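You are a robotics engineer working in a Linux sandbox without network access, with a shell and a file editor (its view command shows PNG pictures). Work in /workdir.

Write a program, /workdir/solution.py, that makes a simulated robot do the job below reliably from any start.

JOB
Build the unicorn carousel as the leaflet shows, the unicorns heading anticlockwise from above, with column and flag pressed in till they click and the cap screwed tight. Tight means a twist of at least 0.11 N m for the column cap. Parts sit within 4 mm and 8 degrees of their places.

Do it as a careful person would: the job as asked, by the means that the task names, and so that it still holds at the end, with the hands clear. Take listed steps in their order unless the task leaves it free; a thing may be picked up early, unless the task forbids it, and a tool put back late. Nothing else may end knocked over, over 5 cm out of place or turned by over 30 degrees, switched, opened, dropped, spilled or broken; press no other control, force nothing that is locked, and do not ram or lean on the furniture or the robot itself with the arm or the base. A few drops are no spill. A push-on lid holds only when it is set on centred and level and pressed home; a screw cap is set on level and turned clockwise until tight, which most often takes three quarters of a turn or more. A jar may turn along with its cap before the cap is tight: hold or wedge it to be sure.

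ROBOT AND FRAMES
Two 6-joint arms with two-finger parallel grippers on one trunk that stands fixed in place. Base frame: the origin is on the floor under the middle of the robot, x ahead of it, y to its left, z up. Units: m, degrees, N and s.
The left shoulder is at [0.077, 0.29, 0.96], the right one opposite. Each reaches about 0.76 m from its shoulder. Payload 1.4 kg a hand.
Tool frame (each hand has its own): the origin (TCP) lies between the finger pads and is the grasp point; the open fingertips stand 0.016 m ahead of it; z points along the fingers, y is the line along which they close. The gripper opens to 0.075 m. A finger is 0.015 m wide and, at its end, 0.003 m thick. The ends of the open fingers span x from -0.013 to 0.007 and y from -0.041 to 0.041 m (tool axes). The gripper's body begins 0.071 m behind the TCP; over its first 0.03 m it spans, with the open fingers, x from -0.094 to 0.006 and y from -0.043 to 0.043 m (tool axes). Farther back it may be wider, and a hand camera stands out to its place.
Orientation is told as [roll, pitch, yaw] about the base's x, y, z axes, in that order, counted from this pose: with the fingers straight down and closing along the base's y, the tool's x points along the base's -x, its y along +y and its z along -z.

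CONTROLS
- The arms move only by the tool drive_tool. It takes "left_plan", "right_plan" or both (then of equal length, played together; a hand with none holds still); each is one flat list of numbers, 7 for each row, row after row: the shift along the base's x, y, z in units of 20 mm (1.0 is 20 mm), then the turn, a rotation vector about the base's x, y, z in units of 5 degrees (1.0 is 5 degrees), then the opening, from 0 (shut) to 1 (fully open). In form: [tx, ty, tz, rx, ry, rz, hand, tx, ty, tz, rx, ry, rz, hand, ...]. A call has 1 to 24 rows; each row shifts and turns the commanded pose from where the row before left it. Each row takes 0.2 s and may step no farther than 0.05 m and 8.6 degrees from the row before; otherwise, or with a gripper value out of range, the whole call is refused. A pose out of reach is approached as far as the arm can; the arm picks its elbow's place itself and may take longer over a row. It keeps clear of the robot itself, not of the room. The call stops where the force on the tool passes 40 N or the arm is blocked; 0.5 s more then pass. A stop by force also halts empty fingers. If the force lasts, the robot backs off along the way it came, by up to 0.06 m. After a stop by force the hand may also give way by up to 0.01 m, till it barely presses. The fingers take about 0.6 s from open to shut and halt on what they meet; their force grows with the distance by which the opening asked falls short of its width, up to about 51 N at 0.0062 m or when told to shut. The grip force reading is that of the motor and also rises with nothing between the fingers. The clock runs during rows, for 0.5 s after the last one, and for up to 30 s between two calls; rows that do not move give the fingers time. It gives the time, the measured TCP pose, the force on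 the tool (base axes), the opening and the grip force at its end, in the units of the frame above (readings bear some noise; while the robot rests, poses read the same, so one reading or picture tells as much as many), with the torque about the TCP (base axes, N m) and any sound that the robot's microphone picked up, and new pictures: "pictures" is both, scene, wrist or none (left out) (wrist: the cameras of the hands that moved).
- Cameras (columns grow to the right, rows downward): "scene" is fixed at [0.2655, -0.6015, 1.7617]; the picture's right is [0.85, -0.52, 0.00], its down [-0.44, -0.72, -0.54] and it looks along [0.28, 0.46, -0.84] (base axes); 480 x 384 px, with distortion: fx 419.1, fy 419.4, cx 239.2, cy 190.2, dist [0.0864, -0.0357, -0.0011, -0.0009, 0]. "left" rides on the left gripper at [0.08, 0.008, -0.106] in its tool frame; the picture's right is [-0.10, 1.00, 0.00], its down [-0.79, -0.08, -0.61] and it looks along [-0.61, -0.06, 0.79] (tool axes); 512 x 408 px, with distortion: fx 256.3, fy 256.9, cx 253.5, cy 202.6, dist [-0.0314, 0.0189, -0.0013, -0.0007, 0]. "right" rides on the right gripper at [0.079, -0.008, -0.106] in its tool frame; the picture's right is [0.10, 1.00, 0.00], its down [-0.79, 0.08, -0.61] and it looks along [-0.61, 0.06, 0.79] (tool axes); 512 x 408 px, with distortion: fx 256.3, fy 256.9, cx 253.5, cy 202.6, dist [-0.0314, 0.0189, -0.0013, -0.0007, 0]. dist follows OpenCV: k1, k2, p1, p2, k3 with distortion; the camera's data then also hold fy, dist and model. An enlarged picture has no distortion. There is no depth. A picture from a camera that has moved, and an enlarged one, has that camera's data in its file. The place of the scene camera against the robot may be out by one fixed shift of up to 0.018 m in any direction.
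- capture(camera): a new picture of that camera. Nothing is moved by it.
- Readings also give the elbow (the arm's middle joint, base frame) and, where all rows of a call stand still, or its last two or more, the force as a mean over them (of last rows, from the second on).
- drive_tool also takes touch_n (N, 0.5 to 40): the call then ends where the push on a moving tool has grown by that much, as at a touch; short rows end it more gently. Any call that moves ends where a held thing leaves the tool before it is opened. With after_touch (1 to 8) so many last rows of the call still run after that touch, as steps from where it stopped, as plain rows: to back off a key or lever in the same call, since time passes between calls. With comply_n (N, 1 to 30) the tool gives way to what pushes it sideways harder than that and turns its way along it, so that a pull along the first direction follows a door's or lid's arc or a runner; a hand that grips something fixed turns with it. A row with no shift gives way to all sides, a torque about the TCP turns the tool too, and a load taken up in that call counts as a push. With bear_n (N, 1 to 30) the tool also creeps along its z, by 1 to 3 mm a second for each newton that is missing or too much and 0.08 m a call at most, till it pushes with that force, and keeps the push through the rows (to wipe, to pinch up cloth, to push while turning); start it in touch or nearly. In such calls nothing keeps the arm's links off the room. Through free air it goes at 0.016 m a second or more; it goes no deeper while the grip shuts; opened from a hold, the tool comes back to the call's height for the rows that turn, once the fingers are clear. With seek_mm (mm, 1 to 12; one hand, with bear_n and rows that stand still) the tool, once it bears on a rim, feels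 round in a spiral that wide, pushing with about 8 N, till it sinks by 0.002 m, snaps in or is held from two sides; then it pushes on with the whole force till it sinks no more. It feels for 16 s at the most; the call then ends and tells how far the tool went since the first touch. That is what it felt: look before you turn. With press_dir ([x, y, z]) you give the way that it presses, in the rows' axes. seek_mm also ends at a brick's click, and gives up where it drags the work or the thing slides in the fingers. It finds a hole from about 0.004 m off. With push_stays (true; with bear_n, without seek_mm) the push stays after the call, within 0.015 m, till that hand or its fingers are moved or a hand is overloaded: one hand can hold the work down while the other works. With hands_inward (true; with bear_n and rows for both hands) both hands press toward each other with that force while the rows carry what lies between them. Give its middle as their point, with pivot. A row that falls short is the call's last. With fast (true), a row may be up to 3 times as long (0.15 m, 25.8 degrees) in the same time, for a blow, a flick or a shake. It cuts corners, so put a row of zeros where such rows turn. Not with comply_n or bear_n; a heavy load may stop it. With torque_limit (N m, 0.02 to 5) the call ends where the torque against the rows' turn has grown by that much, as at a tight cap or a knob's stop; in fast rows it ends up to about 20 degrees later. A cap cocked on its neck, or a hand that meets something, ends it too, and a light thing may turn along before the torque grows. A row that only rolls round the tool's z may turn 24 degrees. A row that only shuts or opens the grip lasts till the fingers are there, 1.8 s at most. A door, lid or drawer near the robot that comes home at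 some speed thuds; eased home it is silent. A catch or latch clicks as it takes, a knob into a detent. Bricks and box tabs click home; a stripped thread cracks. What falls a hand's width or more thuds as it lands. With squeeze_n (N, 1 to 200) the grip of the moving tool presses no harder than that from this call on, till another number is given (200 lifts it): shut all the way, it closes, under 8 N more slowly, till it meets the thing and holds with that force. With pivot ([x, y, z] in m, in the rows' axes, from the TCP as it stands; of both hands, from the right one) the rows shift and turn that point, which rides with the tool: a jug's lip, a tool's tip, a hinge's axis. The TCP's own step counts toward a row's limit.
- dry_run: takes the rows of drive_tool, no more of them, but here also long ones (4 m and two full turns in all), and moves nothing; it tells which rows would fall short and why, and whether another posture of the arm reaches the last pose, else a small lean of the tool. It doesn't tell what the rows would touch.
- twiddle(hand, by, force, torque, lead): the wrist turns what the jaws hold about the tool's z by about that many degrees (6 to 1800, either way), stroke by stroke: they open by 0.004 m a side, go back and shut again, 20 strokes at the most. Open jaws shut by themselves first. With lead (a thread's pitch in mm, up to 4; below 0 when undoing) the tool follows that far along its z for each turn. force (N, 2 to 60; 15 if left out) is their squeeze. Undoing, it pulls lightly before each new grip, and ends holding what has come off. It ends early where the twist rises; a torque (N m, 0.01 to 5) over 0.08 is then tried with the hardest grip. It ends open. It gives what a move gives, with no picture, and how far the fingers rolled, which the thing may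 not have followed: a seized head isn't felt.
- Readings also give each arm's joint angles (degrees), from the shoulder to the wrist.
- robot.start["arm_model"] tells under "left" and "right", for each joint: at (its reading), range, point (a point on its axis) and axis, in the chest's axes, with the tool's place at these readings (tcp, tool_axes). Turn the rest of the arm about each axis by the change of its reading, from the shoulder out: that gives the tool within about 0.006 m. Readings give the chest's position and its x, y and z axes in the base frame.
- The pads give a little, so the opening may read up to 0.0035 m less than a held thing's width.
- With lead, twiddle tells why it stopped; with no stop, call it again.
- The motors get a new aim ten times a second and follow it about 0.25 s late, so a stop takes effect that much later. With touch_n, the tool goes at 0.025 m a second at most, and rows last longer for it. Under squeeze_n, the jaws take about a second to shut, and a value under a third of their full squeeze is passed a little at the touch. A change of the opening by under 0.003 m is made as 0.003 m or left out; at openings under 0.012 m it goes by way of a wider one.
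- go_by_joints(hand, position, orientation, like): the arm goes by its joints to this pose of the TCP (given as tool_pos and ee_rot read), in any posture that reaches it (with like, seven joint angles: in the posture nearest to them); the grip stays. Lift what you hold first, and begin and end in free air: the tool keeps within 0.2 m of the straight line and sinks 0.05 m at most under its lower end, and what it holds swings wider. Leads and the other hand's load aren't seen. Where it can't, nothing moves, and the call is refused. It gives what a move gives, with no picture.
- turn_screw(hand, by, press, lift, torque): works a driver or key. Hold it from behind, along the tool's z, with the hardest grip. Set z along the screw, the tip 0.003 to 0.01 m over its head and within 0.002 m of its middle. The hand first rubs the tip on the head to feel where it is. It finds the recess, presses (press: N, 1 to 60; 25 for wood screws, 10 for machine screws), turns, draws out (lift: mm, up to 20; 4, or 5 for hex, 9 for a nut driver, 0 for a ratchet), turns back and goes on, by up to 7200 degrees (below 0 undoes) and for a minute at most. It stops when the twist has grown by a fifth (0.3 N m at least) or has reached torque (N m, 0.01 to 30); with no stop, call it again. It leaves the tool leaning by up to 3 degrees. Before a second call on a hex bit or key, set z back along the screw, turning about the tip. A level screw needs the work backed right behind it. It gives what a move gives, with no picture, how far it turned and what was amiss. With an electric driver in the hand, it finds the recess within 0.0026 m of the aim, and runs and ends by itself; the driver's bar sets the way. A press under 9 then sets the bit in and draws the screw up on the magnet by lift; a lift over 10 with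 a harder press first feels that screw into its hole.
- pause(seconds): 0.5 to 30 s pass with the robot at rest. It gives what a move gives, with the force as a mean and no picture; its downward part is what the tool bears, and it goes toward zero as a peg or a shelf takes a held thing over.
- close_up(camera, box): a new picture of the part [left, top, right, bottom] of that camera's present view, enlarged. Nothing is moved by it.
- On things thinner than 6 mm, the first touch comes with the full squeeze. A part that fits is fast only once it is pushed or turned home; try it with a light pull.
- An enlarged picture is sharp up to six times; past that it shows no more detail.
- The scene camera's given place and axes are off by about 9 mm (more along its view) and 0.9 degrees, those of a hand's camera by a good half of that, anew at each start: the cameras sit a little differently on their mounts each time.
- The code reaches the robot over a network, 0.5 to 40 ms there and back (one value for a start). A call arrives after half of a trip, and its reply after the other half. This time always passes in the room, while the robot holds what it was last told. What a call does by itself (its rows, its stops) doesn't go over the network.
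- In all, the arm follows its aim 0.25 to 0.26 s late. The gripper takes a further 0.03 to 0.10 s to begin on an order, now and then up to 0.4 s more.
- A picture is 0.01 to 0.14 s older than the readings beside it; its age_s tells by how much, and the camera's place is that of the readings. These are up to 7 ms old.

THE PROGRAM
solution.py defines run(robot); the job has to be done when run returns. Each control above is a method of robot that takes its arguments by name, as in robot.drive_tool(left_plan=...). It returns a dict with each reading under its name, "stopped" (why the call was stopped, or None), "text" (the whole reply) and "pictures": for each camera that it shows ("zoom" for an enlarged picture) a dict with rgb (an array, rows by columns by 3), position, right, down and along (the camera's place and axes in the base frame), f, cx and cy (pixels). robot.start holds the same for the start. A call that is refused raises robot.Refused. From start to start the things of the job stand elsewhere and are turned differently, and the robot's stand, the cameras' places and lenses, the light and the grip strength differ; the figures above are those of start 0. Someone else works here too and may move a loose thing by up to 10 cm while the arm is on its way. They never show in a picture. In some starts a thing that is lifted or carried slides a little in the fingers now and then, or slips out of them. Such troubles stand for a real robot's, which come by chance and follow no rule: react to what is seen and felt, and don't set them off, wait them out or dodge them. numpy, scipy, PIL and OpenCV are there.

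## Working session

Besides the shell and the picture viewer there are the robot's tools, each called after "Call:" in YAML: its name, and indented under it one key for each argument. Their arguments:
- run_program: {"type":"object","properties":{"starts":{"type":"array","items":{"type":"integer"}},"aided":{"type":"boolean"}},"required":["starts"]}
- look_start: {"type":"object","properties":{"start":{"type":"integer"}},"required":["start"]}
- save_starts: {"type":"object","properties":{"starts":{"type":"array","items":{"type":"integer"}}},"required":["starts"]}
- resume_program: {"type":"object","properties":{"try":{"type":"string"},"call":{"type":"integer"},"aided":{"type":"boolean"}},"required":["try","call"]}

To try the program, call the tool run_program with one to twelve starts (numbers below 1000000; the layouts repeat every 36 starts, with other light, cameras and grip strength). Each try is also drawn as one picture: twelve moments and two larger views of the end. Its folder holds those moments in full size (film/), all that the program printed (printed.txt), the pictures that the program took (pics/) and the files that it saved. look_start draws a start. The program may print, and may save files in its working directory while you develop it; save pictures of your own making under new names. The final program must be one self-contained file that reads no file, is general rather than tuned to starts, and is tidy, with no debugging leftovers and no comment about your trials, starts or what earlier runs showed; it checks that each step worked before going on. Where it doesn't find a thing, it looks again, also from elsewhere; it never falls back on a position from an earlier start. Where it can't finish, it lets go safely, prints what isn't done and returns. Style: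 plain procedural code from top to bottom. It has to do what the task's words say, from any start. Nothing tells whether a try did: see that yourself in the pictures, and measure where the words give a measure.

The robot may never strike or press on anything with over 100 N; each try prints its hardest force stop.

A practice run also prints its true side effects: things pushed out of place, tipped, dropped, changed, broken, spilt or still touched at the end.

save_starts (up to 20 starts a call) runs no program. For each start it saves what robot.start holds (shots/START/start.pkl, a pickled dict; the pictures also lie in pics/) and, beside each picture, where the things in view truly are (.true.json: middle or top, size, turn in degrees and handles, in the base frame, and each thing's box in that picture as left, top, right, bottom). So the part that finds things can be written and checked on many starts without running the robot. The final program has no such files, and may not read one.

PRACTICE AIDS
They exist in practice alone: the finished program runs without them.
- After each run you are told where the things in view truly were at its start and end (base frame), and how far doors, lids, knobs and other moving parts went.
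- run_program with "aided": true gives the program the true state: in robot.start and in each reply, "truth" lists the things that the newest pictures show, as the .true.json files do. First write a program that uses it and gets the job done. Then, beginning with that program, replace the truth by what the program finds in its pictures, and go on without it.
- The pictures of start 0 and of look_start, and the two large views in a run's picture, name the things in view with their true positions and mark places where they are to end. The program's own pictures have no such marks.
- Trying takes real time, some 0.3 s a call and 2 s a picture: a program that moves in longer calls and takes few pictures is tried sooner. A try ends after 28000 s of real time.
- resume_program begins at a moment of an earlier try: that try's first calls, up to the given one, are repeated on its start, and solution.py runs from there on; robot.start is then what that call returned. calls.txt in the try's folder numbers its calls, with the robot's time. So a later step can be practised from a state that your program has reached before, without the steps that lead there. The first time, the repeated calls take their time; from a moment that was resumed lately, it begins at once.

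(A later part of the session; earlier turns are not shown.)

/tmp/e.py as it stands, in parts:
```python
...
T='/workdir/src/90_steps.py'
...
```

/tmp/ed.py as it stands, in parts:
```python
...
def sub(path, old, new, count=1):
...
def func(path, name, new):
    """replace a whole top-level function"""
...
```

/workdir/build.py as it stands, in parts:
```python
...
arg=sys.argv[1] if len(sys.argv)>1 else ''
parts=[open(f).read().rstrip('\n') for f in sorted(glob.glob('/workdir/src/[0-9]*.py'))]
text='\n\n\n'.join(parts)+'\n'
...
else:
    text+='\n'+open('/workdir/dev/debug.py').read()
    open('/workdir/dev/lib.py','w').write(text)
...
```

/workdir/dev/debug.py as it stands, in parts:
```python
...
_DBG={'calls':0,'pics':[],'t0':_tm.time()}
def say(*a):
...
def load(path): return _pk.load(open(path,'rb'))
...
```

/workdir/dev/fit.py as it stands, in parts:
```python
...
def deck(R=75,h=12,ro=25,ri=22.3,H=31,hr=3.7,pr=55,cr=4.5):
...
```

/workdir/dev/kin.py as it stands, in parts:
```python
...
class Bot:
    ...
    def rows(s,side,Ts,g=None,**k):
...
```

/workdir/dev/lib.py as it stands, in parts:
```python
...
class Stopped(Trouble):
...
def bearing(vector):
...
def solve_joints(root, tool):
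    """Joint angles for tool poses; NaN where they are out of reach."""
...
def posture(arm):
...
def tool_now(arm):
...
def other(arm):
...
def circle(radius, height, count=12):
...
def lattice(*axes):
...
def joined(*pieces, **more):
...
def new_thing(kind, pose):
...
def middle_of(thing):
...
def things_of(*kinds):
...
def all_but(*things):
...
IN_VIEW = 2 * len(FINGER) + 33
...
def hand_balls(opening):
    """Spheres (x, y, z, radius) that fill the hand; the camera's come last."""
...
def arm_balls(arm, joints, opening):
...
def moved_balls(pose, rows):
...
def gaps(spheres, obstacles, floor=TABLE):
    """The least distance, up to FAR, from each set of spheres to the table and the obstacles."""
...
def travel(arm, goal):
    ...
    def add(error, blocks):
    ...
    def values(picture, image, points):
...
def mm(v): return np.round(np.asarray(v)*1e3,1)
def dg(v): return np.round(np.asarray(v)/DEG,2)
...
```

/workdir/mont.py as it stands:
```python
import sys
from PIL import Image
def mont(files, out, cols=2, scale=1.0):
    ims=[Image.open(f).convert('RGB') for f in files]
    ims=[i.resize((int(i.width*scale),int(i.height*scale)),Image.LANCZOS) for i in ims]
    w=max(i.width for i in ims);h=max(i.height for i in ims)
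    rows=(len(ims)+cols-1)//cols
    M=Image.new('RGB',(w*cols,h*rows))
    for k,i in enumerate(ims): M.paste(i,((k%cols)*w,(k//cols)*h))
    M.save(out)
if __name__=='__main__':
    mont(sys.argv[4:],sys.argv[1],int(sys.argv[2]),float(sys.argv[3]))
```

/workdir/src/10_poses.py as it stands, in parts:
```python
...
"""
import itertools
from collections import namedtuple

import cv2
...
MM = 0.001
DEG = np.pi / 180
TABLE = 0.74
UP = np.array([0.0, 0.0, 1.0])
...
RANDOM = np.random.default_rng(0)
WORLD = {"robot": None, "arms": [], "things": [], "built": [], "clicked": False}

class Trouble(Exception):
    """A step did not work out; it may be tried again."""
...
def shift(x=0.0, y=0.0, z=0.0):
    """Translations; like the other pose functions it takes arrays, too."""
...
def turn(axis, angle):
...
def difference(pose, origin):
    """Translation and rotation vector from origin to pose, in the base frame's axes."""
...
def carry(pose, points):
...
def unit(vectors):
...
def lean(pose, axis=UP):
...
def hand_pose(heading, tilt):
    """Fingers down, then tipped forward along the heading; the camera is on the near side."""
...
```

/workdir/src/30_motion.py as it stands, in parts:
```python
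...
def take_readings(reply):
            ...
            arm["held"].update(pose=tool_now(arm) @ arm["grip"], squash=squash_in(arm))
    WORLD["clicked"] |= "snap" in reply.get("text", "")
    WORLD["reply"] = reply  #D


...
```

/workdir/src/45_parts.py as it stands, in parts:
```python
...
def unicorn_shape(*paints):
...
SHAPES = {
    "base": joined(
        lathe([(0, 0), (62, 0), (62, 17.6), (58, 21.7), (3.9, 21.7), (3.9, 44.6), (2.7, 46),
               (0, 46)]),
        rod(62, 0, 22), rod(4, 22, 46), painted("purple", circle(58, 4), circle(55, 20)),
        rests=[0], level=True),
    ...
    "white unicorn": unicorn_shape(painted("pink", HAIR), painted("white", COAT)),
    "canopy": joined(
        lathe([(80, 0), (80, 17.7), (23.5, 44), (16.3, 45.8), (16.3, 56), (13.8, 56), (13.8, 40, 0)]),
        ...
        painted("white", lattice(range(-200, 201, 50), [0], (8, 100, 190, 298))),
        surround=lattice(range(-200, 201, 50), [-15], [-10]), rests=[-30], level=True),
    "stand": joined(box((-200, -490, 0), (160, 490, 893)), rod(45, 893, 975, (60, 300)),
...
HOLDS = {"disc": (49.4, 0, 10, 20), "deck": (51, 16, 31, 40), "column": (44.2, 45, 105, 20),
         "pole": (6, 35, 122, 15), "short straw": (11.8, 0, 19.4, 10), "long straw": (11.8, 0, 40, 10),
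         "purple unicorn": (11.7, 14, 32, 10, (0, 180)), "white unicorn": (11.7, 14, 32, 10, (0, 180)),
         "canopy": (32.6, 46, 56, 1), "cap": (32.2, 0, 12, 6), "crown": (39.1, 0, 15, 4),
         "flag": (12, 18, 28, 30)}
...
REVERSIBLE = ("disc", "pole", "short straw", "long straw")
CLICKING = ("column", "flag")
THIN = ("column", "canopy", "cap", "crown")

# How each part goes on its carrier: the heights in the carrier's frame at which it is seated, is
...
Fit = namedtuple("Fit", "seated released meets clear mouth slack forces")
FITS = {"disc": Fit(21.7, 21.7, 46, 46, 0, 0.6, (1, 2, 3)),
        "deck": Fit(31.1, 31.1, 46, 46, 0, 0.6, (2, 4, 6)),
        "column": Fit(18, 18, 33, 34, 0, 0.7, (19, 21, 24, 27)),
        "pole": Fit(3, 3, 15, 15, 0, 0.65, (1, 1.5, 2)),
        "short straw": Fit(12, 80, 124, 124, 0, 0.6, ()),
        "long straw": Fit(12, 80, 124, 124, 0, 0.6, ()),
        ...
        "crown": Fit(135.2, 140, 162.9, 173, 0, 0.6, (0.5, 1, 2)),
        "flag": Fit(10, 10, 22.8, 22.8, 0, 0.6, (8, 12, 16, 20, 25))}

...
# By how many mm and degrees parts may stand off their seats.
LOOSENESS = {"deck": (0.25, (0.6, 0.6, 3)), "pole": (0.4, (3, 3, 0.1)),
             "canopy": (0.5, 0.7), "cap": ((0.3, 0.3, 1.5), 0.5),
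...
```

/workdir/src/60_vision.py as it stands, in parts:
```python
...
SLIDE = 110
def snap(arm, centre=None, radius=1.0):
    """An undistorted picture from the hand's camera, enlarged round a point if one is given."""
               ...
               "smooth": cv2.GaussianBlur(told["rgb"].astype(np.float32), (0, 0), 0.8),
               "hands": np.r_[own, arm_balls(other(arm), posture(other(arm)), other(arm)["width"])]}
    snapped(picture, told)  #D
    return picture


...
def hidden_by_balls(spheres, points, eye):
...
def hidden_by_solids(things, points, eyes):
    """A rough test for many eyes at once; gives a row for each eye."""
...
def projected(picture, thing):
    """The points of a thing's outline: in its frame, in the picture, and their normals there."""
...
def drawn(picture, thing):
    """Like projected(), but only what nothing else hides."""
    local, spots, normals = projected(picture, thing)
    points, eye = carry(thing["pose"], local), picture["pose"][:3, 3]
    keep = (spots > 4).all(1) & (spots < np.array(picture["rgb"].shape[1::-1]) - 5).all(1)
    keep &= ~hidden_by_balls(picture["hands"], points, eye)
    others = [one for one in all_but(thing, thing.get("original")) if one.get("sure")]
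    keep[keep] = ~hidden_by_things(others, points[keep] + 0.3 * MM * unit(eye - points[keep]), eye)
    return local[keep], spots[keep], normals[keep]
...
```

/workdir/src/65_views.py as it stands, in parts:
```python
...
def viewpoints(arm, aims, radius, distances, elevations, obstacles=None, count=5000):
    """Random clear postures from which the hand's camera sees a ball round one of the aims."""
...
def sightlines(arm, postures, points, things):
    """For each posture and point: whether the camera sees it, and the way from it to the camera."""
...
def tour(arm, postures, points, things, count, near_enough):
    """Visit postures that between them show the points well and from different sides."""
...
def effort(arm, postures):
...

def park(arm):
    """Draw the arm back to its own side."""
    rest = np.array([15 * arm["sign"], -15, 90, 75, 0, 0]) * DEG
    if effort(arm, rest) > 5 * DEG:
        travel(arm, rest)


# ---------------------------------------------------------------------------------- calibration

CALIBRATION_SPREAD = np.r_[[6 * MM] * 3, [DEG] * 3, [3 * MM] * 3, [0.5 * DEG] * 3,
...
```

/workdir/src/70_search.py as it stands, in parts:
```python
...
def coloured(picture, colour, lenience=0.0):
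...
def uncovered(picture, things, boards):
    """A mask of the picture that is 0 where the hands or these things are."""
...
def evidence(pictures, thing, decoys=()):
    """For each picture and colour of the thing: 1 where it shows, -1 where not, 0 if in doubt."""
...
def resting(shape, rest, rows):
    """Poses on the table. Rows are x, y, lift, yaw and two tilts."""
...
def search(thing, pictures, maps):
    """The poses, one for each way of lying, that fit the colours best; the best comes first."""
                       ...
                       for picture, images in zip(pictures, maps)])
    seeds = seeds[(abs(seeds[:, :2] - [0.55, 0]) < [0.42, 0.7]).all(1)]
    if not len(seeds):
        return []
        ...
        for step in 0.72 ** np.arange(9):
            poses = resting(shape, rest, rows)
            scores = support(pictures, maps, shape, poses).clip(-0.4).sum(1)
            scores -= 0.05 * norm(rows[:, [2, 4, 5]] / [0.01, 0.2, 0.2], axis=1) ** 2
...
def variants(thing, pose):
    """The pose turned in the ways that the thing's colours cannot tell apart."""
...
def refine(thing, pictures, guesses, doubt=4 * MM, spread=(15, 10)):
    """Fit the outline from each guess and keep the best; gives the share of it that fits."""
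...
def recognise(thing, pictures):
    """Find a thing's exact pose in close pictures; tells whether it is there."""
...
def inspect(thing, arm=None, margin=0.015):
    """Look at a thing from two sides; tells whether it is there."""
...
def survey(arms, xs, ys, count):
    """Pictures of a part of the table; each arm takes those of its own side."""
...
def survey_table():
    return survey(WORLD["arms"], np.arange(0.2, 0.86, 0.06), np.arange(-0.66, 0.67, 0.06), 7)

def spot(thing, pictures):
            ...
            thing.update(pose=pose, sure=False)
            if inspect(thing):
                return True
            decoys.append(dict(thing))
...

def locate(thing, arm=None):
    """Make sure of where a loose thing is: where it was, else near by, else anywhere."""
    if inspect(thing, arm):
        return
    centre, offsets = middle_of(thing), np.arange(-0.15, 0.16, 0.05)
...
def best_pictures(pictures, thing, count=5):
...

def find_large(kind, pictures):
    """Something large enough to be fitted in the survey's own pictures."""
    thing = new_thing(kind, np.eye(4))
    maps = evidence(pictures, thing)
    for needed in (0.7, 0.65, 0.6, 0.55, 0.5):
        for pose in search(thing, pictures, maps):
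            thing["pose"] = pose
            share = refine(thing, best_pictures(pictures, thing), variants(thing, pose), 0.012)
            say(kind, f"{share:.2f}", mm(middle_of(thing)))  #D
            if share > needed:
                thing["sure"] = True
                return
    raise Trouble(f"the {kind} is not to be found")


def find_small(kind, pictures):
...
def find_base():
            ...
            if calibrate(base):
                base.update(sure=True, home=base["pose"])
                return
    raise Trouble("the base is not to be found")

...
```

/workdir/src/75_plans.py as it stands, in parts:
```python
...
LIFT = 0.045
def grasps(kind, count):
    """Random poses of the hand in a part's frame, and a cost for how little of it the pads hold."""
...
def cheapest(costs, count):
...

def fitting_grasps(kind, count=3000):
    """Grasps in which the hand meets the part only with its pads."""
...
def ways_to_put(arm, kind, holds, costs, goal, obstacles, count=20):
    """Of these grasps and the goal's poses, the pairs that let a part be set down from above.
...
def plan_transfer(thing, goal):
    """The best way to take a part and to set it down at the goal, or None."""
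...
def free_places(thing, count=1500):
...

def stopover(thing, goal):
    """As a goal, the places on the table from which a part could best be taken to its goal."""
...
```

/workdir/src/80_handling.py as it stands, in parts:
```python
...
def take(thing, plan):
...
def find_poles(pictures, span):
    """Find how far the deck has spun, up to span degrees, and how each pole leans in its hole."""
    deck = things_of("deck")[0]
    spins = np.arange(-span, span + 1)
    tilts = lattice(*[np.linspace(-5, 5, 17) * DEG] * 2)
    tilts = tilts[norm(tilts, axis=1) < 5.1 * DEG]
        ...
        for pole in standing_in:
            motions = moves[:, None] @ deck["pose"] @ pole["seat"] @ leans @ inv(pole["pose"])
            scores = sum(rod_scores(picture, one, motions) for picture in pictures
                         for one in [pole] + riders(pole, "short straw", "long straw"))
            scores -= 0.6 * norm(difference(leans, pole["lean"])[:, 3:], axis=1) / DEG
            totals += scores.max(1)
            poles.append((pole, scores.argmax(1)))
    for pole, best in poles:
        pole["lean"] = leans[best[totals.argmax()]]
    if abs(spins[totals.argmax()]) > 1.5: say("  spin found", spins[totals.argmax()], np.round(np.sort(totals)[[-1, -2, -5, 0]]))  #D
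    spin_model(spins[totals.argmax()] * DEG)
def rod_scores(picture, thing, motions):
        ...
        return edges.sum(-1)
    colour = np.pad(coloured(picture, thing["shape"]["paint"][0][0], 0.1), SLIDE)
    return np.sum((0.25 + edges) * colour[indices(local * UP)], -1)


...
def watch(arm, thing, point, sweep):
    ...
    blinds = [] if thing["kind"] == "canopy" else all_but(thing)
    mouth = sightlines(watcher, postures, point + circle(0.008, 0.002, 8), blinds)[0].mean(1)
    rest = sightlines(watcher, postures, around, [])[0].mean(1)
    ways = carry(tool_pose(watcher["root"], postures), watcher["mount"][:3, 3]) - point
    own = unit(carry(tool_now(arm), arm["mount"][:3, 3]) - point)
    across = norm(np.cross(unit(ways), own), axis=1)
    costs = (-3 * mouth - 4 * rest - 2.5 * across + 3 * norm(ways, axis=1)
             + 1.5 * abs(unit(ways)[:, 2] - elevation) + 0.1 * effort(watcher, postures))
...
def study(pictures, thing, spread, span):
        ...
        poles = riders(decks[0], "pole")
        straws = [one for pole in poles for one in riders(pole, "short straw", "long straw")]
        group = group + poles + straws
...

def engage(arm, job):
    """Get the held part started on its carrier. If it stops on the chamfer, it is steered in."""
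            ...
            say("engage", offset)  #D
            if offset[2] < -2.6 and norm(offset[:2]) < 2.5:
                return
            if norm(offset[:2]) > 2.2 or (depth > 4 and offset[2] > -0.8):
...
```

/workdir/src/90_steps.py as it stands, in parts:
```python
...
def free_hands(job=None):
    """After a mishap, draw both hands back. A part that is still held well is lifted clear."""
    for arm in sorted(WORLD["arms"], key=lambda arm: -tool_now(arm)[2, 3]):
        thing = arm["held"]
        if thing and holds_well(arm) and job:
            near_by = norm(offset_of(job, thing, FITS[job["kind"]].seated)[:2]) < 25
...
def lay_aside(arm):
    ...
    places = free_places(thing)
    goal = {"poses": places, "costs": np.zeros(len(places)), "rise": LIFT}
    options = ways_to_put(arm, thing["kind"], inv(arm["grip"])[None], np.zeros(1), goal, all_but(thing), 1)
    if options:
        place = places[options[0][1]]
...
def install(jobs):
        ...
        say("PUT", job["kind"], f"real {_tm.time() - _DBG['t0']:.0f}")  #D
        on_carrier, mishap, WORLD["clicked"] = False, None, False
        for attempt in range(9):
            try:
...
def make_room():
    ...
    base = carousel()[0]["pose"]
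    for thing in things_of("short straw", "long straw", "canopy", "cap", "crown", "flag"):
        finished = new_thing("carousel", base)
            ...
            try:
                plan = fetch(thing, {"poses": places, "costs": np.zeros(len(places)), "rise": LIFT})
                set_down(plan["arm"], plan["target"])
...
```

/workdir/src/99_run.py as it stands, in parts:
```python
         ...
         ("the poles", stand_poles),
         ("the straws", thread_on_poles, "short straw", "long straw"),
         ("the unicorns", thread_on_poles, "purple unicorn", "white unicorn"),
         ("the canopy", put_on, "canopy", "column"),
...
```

View /tmp/a.png

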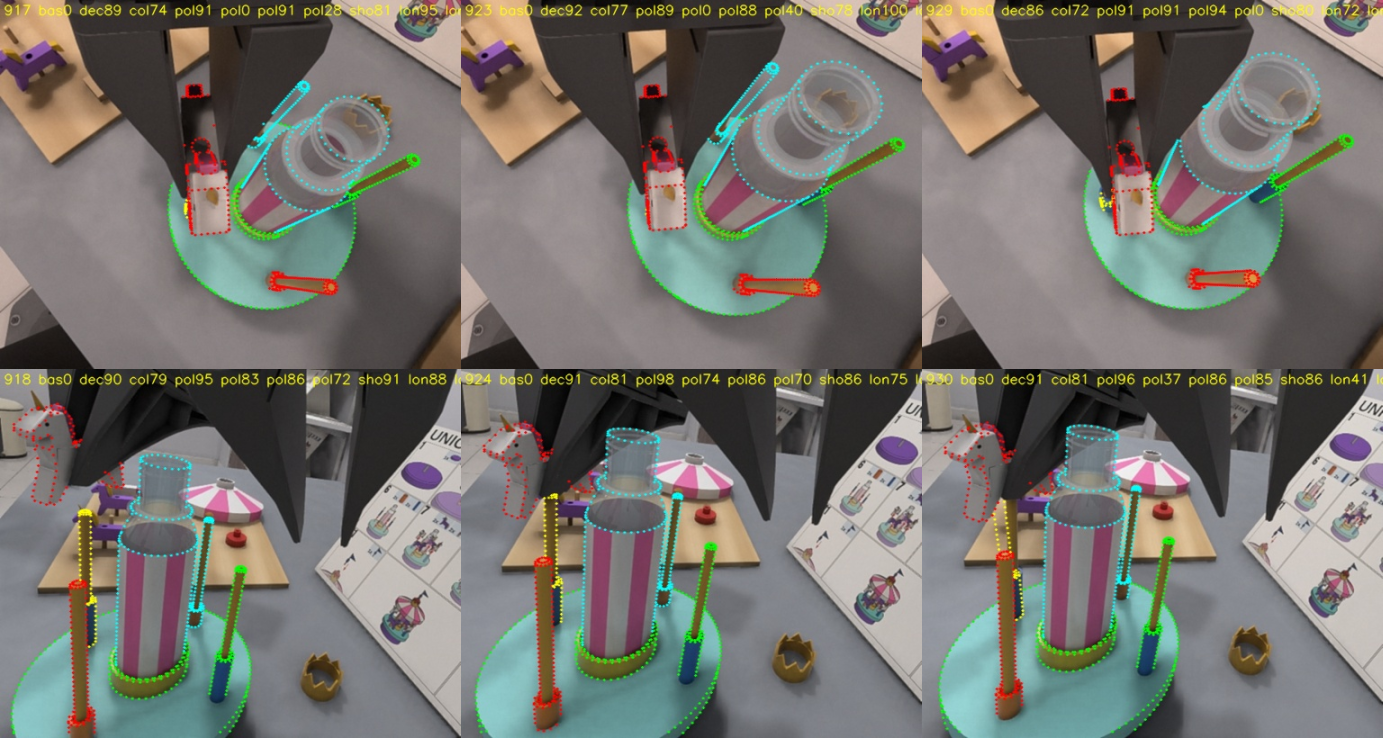

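```bash
cd /workdir; ls -d runs/*/looks | while read d; do echo $d $(ls $d | wc -l); done; python3 - <<'EOF'
import json,glob
for s in range(20):
    fs=glob.glob(f'/workdir/shots/{s}/pics/*scene.true.json')
    if not fs: continue
    L=json.load(open(fs[0])); L=L['things'] if isinstance(L,dict) else L
    d={t['name']:t for t in L}
    b=[t for t in L if 'base' in t['name']][0]; l=[t for t in L if 'leaf' in t['name'] or 'instr' in t['name']]
    if l: print(s,[round(a-c,3) for a,c in zip(l[0]['centre'],b['centre'])],l[0].get('yaw'),l[0].get('size'))
EOF
ls runs/058_start1/pics | grep png | tail -16 | tr '\n' ' '
```

```text
runs/031_start5/looks 45
runs/033_start5/looks 62
runs/038_start5/looks 23
runs/039_start5/looks 27
runs/041_start5/looks 21
runs/042_start5/looks 4
runs/043_start5/looks 6
072_zoom.png 074_zoom.png 078_zoom.png 080_zoom.png 083_zoom.png 085_zoom.png 089_zoom.png 094_zoom.png 098_zoom.png 102_zoom.png 104_zoom.png 106_zoom.png 109_zoom.png 112_zoom.png 114_zoom.png 117_zoom.png 
```

```bash
cd /workdir; ls shots/1 shots/1/pics; python3 - <<'EOF'
import json,glob
fs=glob.glob(f'/workdir/shots/1/**/*scene*true.json',recursive=True);print(fs)
L=json.load(open(fs[0])); L=L['things'] if isinstance(L,dict) else L
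print([t['name'] for t in L])
EOF
cd runs/058_start1/pics; python3 /workdir/mont.py /tmp/a.png 5 0.55 $(ls *zoom.png | sort -n | tail -14)
```

```text
shots/1:
pics
start.pkl

shots/1/pics:
000_left.json
000_left.png
000_left.true.json
000_right.json
000_right.png
000_right.true.json
000_scene.json
000_scene.png
000_scene.true.json
['/workdir/shots/1/pics/000_scene.true.json']
['carousel base', 'bearing disc', 'carousel deck', 'carousel pole', 'long straw', 'foam unicorn', 'carousel pole', 'short straw', 'foam unicorn', 'carousel pole', 'long straw', 'foam unicorn', 'carousel pole', 'short straw', 'foam unicorn', 'striped canopy']
```

View /tmp/a.png

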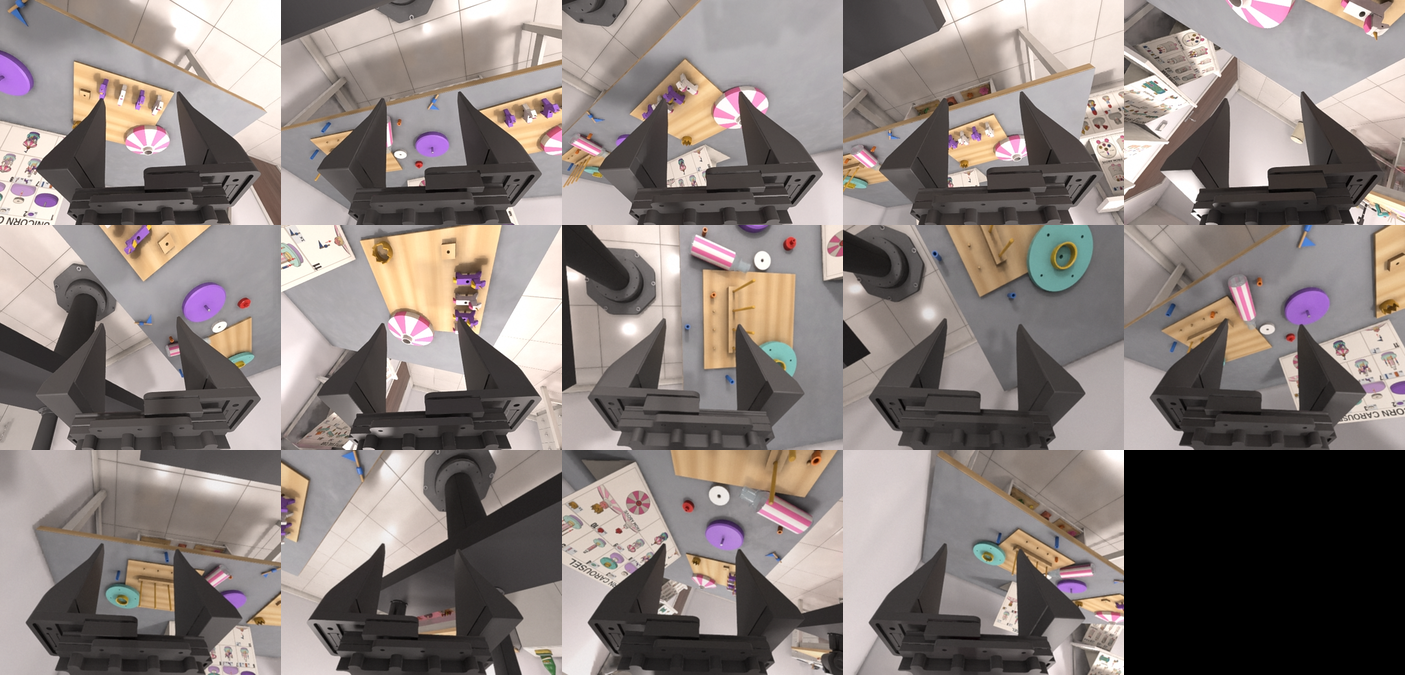

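```bash
cd /workdir; python3 - <<'EOF'
import json,glob,collections,numpy as np
R=collections.defaultdict(list)
for s in range(20):
    seen={}
    for f in glob.glob(f'/workdir/shots/{s}/pics/*.true.json'):
        L=json.load(open(f)); L=L['things'] if isinstance(L,dict) else L
        for t in L:
            if 'centre' in t: seen[(t['name'],tuple(np.round(t['centre'],2)))]=t
    b=[t for t in seen.values() if 'base' in t['name']]
    if not b: continue
    for t in seen.values(): R[t['name']].append(np.array(t['centre'][:2])-b[0]['centre'][:2])
for k,v in R.items():
    v=np.array(v);print(k,len(v),v.min(0).round(2),v.max(0).round(2))
EOF
cat > dev/t_leaf.py <<'EOF'
from lib import *
import glob
done=set()
for f in sorted(glob.glob('/workdir/runs/*/*.pkl')):
    s=f.split('/')[3].split('_')[1]
    if s in done: continue
    try:
        D=load(f);T={t['kind']:t for t in D['things']}
        if T['leaflet'].get('sure'):
            done.add(s);print(s,mm(T['leaflet']['pose'][:3,3]-T['base']['pose'][:3,3]),dg(bearing(T['leaflet']['pose'][:3,0])),[ (mm(T[k]['pose'][:2,3]-T['base']['pose'][:2,3]),dg(bearing(T[k]['pose'][:3,0]))) for k in ('pole board','unicorn board')])
    except Exception as e: pass
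EOF
./py t_leaf.py
```

```text
carousel base 20 [0. 0.] [0. 0.]
bearing disc 20 [-0.18 -0.53] [0.25 0.05]
carousel deck 20 [ 0.03 -0.46] [ 0.21 -0.36]
carousel pole 80 [-0.1  -0.44] [-0.02 -0.2 ]
long straw 39 [-0.21 -0.53] [0.18 0.02]
foam unicorn 79 [-0.14  0.2 ] [-0.03  0.44]
short straw 38 [-0.22 -0.47] [ 0.16 -0.01]
striped canopy 20 [-0.01  0.24] [0.17 0.46]
roof crown 4 [-0.16 -0.01] [0.15 0.27]
start0 [191.1 -26.9   1.4] -88.77 [(array([  14.3, -326.3]), np.float64(-179.26)), (array([ 16.9, 265.6]), np.float64(4.75))]
start3 [256.9 -23.8   1. ] -84.43 [(array([  18.7, -313.2]), np.float64(0.53)), (array([ 40. , 289.1]), np.float64(-2.82))]
start5 [239.9  20.    1.4] -91.34 [(array([  24.6, -328.1]), np.float64(0.73)), (array([ -5.4, 245.8]), np.float64(-4.32))]
start2 [-38.5 137.    3. ] -93.75 [(array([-239.6, -162.9]), np.float64(2.2)), (array([-233.9,  454.6]), np.float64(-0.86))]
```

```bash
cd /workdir; cat dev/ed.py; cat > /tmp/e.py <<'EOF'
import sys; sys.path.insert(0,'/workdir/dev')
from ed import *
P='/workdir/src/'
# ---- parts
f=P+'45_parts.py'
sub(f,'"flag": Fit(10, 10, 22.8','"flag": Fit(13, 13, 22.8')
sub(f,'"pole": Fit(3, 3, 15, 15, 0, 0.65, (1, 1.5, 2))','"pole": Fit(3, 3, 15, 15, 0, 0.65, (0.8, 1.2))')
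sub(f,'"pole": (0.4, (3, 3, 0.1))','"pole": (0.4, (0.5, 0.5, 0.1))')
sub(f,'''CLICKING = ("column", "flag")
''','''CLICKING = ("column", "flag")
STRAWS, UNICORNS = ("short straw", "long straw"), ("purple unicorn", "white unicorn")
''')
sub(f,'''    "canopy": joined(''','''    "fallen unicorn": unicorn_shape(),
    "canopy": joined(''')
sub(f,'''         "canopy": (32.6, 46, 56, 1),''','''         "fallen unicorn": (56, 12, 26, 10, (90, 270)), "canopy": (32.6, 46, 56, 1),''')
sub(f,'''surround=lattice(range(-200, 201, 50), [-15], [-10]), rests=[-30], level=True),''','''surround=lattice(range(-200, 201, 50), [-15], [-10]), rests=[-30], level=True,
        area=((0.15, -0.2), (0.5, 0.2))),''')
# ---- vision
f=P+'60_vision.py'
sub(f,'''               "hands": np.r_[own, arm_balls(other(arm), posture(other(arm)), other(arm)["width"])]}
''','''               "hands": np.r_[own, arm_balls(other(arm), posture(other(arm)), other(arm)["width"])],
               "loads": [one["held"] for one in WORLD["arms"] if one["held"]]}
''')
sub(f,'''    """Like projected(), but only what nothing else hides."""''','''    """Like projected(), but only what nothing else hides.

    A standing pole is also left out close to a held part, whose edges would be taken for its tip.
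    """''')
sub(f,'''    others = [one for one in all_but(thing, thing.get("original")) if one.get("sure")]
''','''    for load in picture["loads"] if thing["kind"] == "pole" and thing["placed"] else ():
        veil = moved_balls(load["pose"], load["shape"]["balls"] + [0, 0, 0, 3.5 * MM])
        keep &= ~hidden_by_balls(veil, points, eye)
    others = [one for one in all_but(thing, thing.get("original")) if one.get("sure")]
''')
# ---- views
f=P+'65_views.py'
func(f,'park','''def park(arm):
    """Draw the arm back to its own side; with a part in its hand, it stays above the table."""
    rest = np.array([15 * arm["sign"], -15, 90, 75, 0, 0]) * DEG
    if arm["held"]:
        place = shift(max(WORLD["middle"][0] - 0.06, 0.36), 0.36 * arm["sign"], TABLE + 0.24)
        rest = solve_joints(arm["root"], place @ hand_pose(0.0, 35 * DEG))
    if effort(arm, rest) > 5 * DEG:
        travel(arm, rest)
''')
sub(P+'10_poses.py','''"built": [], "clicked": False}''','''"built": [], "clicked": False,
         "middle": np.array([0.48, 0.0])}''')
sub(P+'30_motion.py','''    WORLD["clicked"] |= "snap" in reply.get("text", "")
''','''    for sound in re.findall(r"\\b(snap|pop)\\b", reply.get("text", "")):
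        WORLD["clicked"] = sound == "snap"
''')
sub(P+'10_poses.py','import itertools\n','import itertools\nimport re\n')
# ---- search
f=P+'70_search.py'
sub(f,'''    seeds = seeds[(abs(seeds[:, :2] - [0.55, 0]) < [0.42, 0.7]).all(1)]
''','''    low, high = WORLD["middle"] + shape.get("area", ((-0.3, -0.7), (0.45, 0.7)))
    seeds = seeds[((seeds[:, :2] > low) & (seeds[:, :2] < high)).all(1)]
''')
sub(f,'''            poses = resting(shape, rest, rows)
''','''            rows[:, :2] = rows[:, :2].clip(low, high)
            poses = resting(shape, rest, rows)
''')
func(f,'inspect','''def views_of(thing, margin=0.015):
    """Pictures of a thing from two sides."""
    centre, radius = middle_of(thing), thing["shape"]["radius"]
    arm = min(WORLD["arms"], key=lambda arm: bool(arm["held"]) + norm(arm["stand"][:3, 3] - centre))
    park(other(arm))
    _DBG["tag"] = (thing["kind"], _DBG["calls"], thing["pose"].copy())  #D
    corners = thing["shape"]["corners"]
    points = centre + 0.8 * (carry(thing["pose"], RANDOM.choice(corners, 24)) - centre)
    postures = viewpoints(arm, centre, radius + margin, (0.17 + radius, 0.36 + radius), (25, 85))
    return [snap(arm, centre, radius + margin)
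            for _ in tour(arm, postures, points, all_but(thing), 2, 0.3 + radius)]
''')
sub(f,'''            if inspect(thing):
                return True''','''            if recognise(thing, views_of(thing)):
                return True''')
sub(f,'''def locate(thing, arm=None):''','''def locate(thing):''')
sub(f,'''    if inspect(thing, arm):
''','''    if recognise(thing, views_of(thing)):
''')
sub(f,'''    return survey(WORLD["arms"], np.arange(0.2, 0.86, 0.06), np.arange(-0.66, 0.67, 0.06), 7)''',
'''    x, y = WORLD["middle"]
    return survey(WORLD["arms"], x + np.arange(-0.2, 0.32, 0.05), y + np.arange(-0.56, 0.55, 0.05), 7)''')
func(f,'find_large','''def find_large(kind, pictures):
    """Something large enough to be fitted in the survey's pictures, with more of them if need be."""
    thing = new_thing(kind, np.eye(4))
    for needed in (0.7, 0.65, 0.6, 0.55, 0.5):
        for pose in search(thing, pictures, evidence(pictures, thing)):
            thing["pose"] = pose
            share = refine(thing, best_pictures(pictures, thing), variants(thing, pose), 0.012)
            say(kind, f"{share:.2f}", mm(middle_of(thing)))  #D
            if share > needed:
                thing["sure"] = True
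                return
            if needed < 0.68:
                pictures += views_of(thing)
    raise Trouble(f"the {kind} is not to be found")
''')
sub(f,'''                base.update(sure=True, home=base["pose"])
''','''                base.update(sure=True, home=base["pose"])
                WORLD["middle"] = base["pose"][:2, 3]
''')
# ---- plans
f=P+'75_plans.py'
func(f,'fitting_grasps','''def poor_sight(kind, holds):
    """A cost for grasps with which the hand's camera hardly sees the part's mouth or its pole."""
    mount, part = WORLD["arms"][0]["mount"], {"shape": SHAPES[kind], "pose": np.eye(4)}
    cameras, mouth = holds @ mount, FITS[kind].mouth * MM * UP
    _, y, z = carry(inv(cameras), mouth).T
    costs = np.clip(np.arctan2(abs(y), z) / (10 * DEG) - 2.6, 0, 2)
    if kind in STRAWS + UNICORNS:
        points = mouth - np.arange(0.01, 0.1, 0.01)[:, None] * UP
        hand = moved_balls(inv(mount), hand_balls(HOLDS[kind][0] * MM)[:IN_VIEW])
        hidden = hidden_by_solids([part], points, cameras[:, :3, 3])
        for column, local in zip(hidden.T, np.swapaxes(carry(inv(cameras), points), 0, 1)):
            column |= hidden_by_balls(hand, local, np.zeros(3))
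            column |= (abs(local[:, :2]) > [0.95, 0.75] * local[:, 2:]).any(1)
        costs += 3 * hidden.mean(1) ** 3
    return costs


def fitting_grasps(kind, count=3000):
    """Grasps in which the hand meets the part only with its pads."""
    if "grasps" not in SHAPES[kind]:
        poses, costs = grasps(kind, 4 * count)
        keep = cheapest(costs + RANDOM.uniform(0, 1.5, len(costs)), 2 * count)
        free = gaps(moved_balls(poses[keep], hand_balls((HOLDS[kind][0] + 8) * MM)),
                    [{"shape": SHAPES[kind], "pose": np.eye(4)}], -1)
        good = free > 0.5 * MM
        poses, costs = poses[keep[good]], costs[keep[good]] + np.exp(-free[good] / MM)
        SHAPES[kind]["grasps"] = poses, costs + (poor_sight(kind, poses) if kind in FITS else 0)
    poses, costs = SHAPES[kind]["grasps"]
    if kind == "flag" or "unicorn" in kind:
        return poses, costs
    chosen = RANDOM.integers(0, len(poses), 8 * count)
    return turn(Z, RANDOM.uniform(0, 360, len(chosen)) * DEG) @ poses[chosen], costs[chosen]
''')
sub(f,'''def stopover(thing, goal):''','''def anywhere(places):
    return {"poses": places, "costs": np.zeros(len(places)), "rise": LIFT}


def stopover(thing, goal):''')
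# ---- handling
f=P+'80_handling.py'
func(f,'fetch','''def rearrange(thing, goal):
    """Set a part down in one of the goal's poses; if it cannot be taken, give it a push."""
    plan = plan_transfer(thing, goal)
    if plan:
        take(thing, plan)
        set_down(plan["arm"], plan["target"])
    else:
        shove(thing)


def stand_up(unicorn):
    """Take a unicorn that lies on its side by its chest and tail, and set it on its feet."""
    kind, places = unicorn["kind"], free_places(unicorn, 4000)
    unicorn["kind"] = "fallen unicorn"
    try:
        rearrange(unicorn, anywhere(places[lean(places) < DEG]))
    except Trouble:
        free_hands()
        raise
    finally:
        unicorn["kind"] = kind


def fetch(thing, goal):
    """Take a part so that it can go to its goal; if need be, lay it down better first."""
    for _ in range(5):
        plan = plan_transfer(thing, goal)
        if plan:
            take(thing, plan)
            return plan
        if thing["kind"] in UNICORNS and lean(thing["pose"]) > 45 * DEG:
            stand_up(thing)
        else:
            rearrange(thing, stopover(thing, goal))
        locate(thing)
    raise Trouble(f"the {thing['kind']} cannot be taken")
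''')
sub(f,'''                         for one in [pole] + riders(pole, "short straw", "long straw"))
            scores -= 0.6 * norm(difference(leans, pole["lean"])[:, 3:], axis=1) / DEG
            totals += scores.max(1)
            poles.append((pole, scores.argmax(1)))
    for pole, best in poles:
        pole["lean"] = leans[best[totals.argmax()]]
''','''                         for one in [pole] + riders(pole, *STRAWS))
            change = norm(difference(options, pole["lean"])[:, 3:], axis=1) / DEG
            scores -= 2 * change + 2 * np.minimum(change, 1)
            totals += scores.max(1)
            poles.append((pole, options[scores.argmax(1)]))
    for pole, best in poles:
        pole["lean"] = best[totals.argmax()]
''')
sub(f,'''            motions = moves[:, None] @ deck["pose"] @ pole["seat"] @ leans @ inv(pole["pose"])
''','''            options = np.r_[leans, pole["lean"][None]]
            motions = moves[:, None] @ deck["pose"] @ pole["seat"] @ options @ inv(pole["pose"])
''')
sub(f,'''    """Find how far the deck has spun, up to span degrees, and how each pole leans in its hole."""''',
'''    """Find how far the deck has spun, up to span degrees, and how each pole leans in its hole.

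    A pole is taken to stand as before unless the pictures clearly say otherwise.
    """''')
sub(f,'''    colour = np.pad(coloured(picture, thing["shape"]["paint"][0][0], 0.1), SLIDE)
''','''    colour = np.pad(coloured(picture, thing["shape"]["paint"][0][0], 0.1)
                    * uncovered(picture, picture["loads"], False), SLIDE)
''')
sub(f,'''riders(pole, "short straw", "long straw")]''','''riders(pole, *STRAWS)]''')
sub(f,'''    mouth = sightlines(watcher, postures, point + circle(0.008, 0.002, 8), blinds)[0].mean(1)
''','''    heights = (0.002, -0.02, -0.05) if thing["kind"] in STRAWS + UNICORNS else (0.002,)
    rings = point + np.vstack([circle(0.008, height, 8) for height in heights])
    mouth = sightlines(watcher, postures, rings, blinds)[0].mean(1)
''')
sub(f,'''    own = unit(carry(tool_now(arm), arm["mount"][:3, 3]) - point)
    across = norm(np.cross(unit(ways), own), axis=1)
''','''    own = carry(tool_now(arm), arm["mount"][:3, 3]) - point
    across = abs(np.sin(bearing(ways) - bearing(own)))
''')
sub(f,'''def engage(arm, job):''','''def is_engaged(job, thing):
    offset = offset_of(job, thing, FITS[job["kind"]].meets)
    return offset[2] < -2.6 and norm(offset[:2]) < 4.2


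def engage(arm, job):''')
sub(f,'''            if offset[2] < -2.6 and norm(offset[:2]) < 2.5:
''','''            if is_engaged(job, thing):
''')
# ---- steps
f=P+'90_steps.py'
sub(f,'''    """After a mishap, draw both hands back. A part that is still held well is lifted clear."""''',
'''    """After a mishap, draw both hands back. A part that is still held well is lifted clear.

    One that is already on its carrier is let go instead: it might jam and lift that, too.
    """''')
sub(f,'''        if thing and holds_well(arm) and job:''','''        if thing and holds_well(arm) and job and not is_engaged(job, thing):''')
sub(f,'''    goal = {"poses": places, "costs": np.zeros(len(places)), "rise": LIFT}
    options = ways_to_put(arm, thing["kind"], inv(arm["grip"])[None], np.zeros(1), goal, all_but(thing), 1)''',
'''    options = ways_to_put(arm, thing["kind"], inv(arm["grip"])[None], np.zeros(1),
                          anywhere(places), all_but(thing), 1)''')
sub(f,'''                plan = fetch(thing, {"poses": places, "costs": np.zeros(len(places)), "rise": LIFT})''','''                plan = fetch(thing, anywhere(places))''')
sub(f,'''        on_carrier, mishap, WORLD["clicked"] = False, None, False
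''','''        on_carrier, mishap = False, None
        WORLD["clicked"] &= job["kind"] not in CLICKING
''')
sub(f,'''things_of("short straw", "long straw", "canopy", "cap", "crown", "flag")''','''things_of(*STRAWS, "canopy", "cap", "crown", "flag")''')
sub(P+'99_run.py','''thread_on_poles, "short straw", "long straw")''','''thread_on_poles, *STRAWS)''')
sub(P+'99_run.py','''thread_on_poles, "purple unicorn", "white unicorn")''','''thread_on_poles, *UNICORNS)''')
EOF
python3 /tmp/e.py; grep -n "inspect(\|nearer_arm" src/*
```

```text
import re
def sub(path, old, new, count=1):
    s=open(path).read()
    assert old in s, (path, old[:60])
    open(path,'w').write(s.replace(old,new,count))
def func(path, name, new):
    """replace a whole top-level function"""
    s=open(path).read()
    m=re.search(r'^def '+name+r'\(.*?(?=^\S|\Z)', s[:], re.S|re.M) 
    i=s.index('def '+name+'(') if s.startswith('def '+name+'(') else s.index('\ndef '+name+'(')+1
    m=re.search(r'\n\n\n(?=\S)', s[i:])
    j=i+m.start() if m else len(s.rstrip('\n'))
    if new.strip(): s=s[:i]+new.strip('\n')+s[j:]
    else: s=s[:i].rstrip('\n')+s[j:]
    open(path,'w').write(s)
src/70_search.py:184:def nearer_arm(point):
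src/70_search.py:236:    if not (spot(thing, survey([nearer_arm(centre)], centre[0] + offsets, centre[1] + offsets, 3))
```

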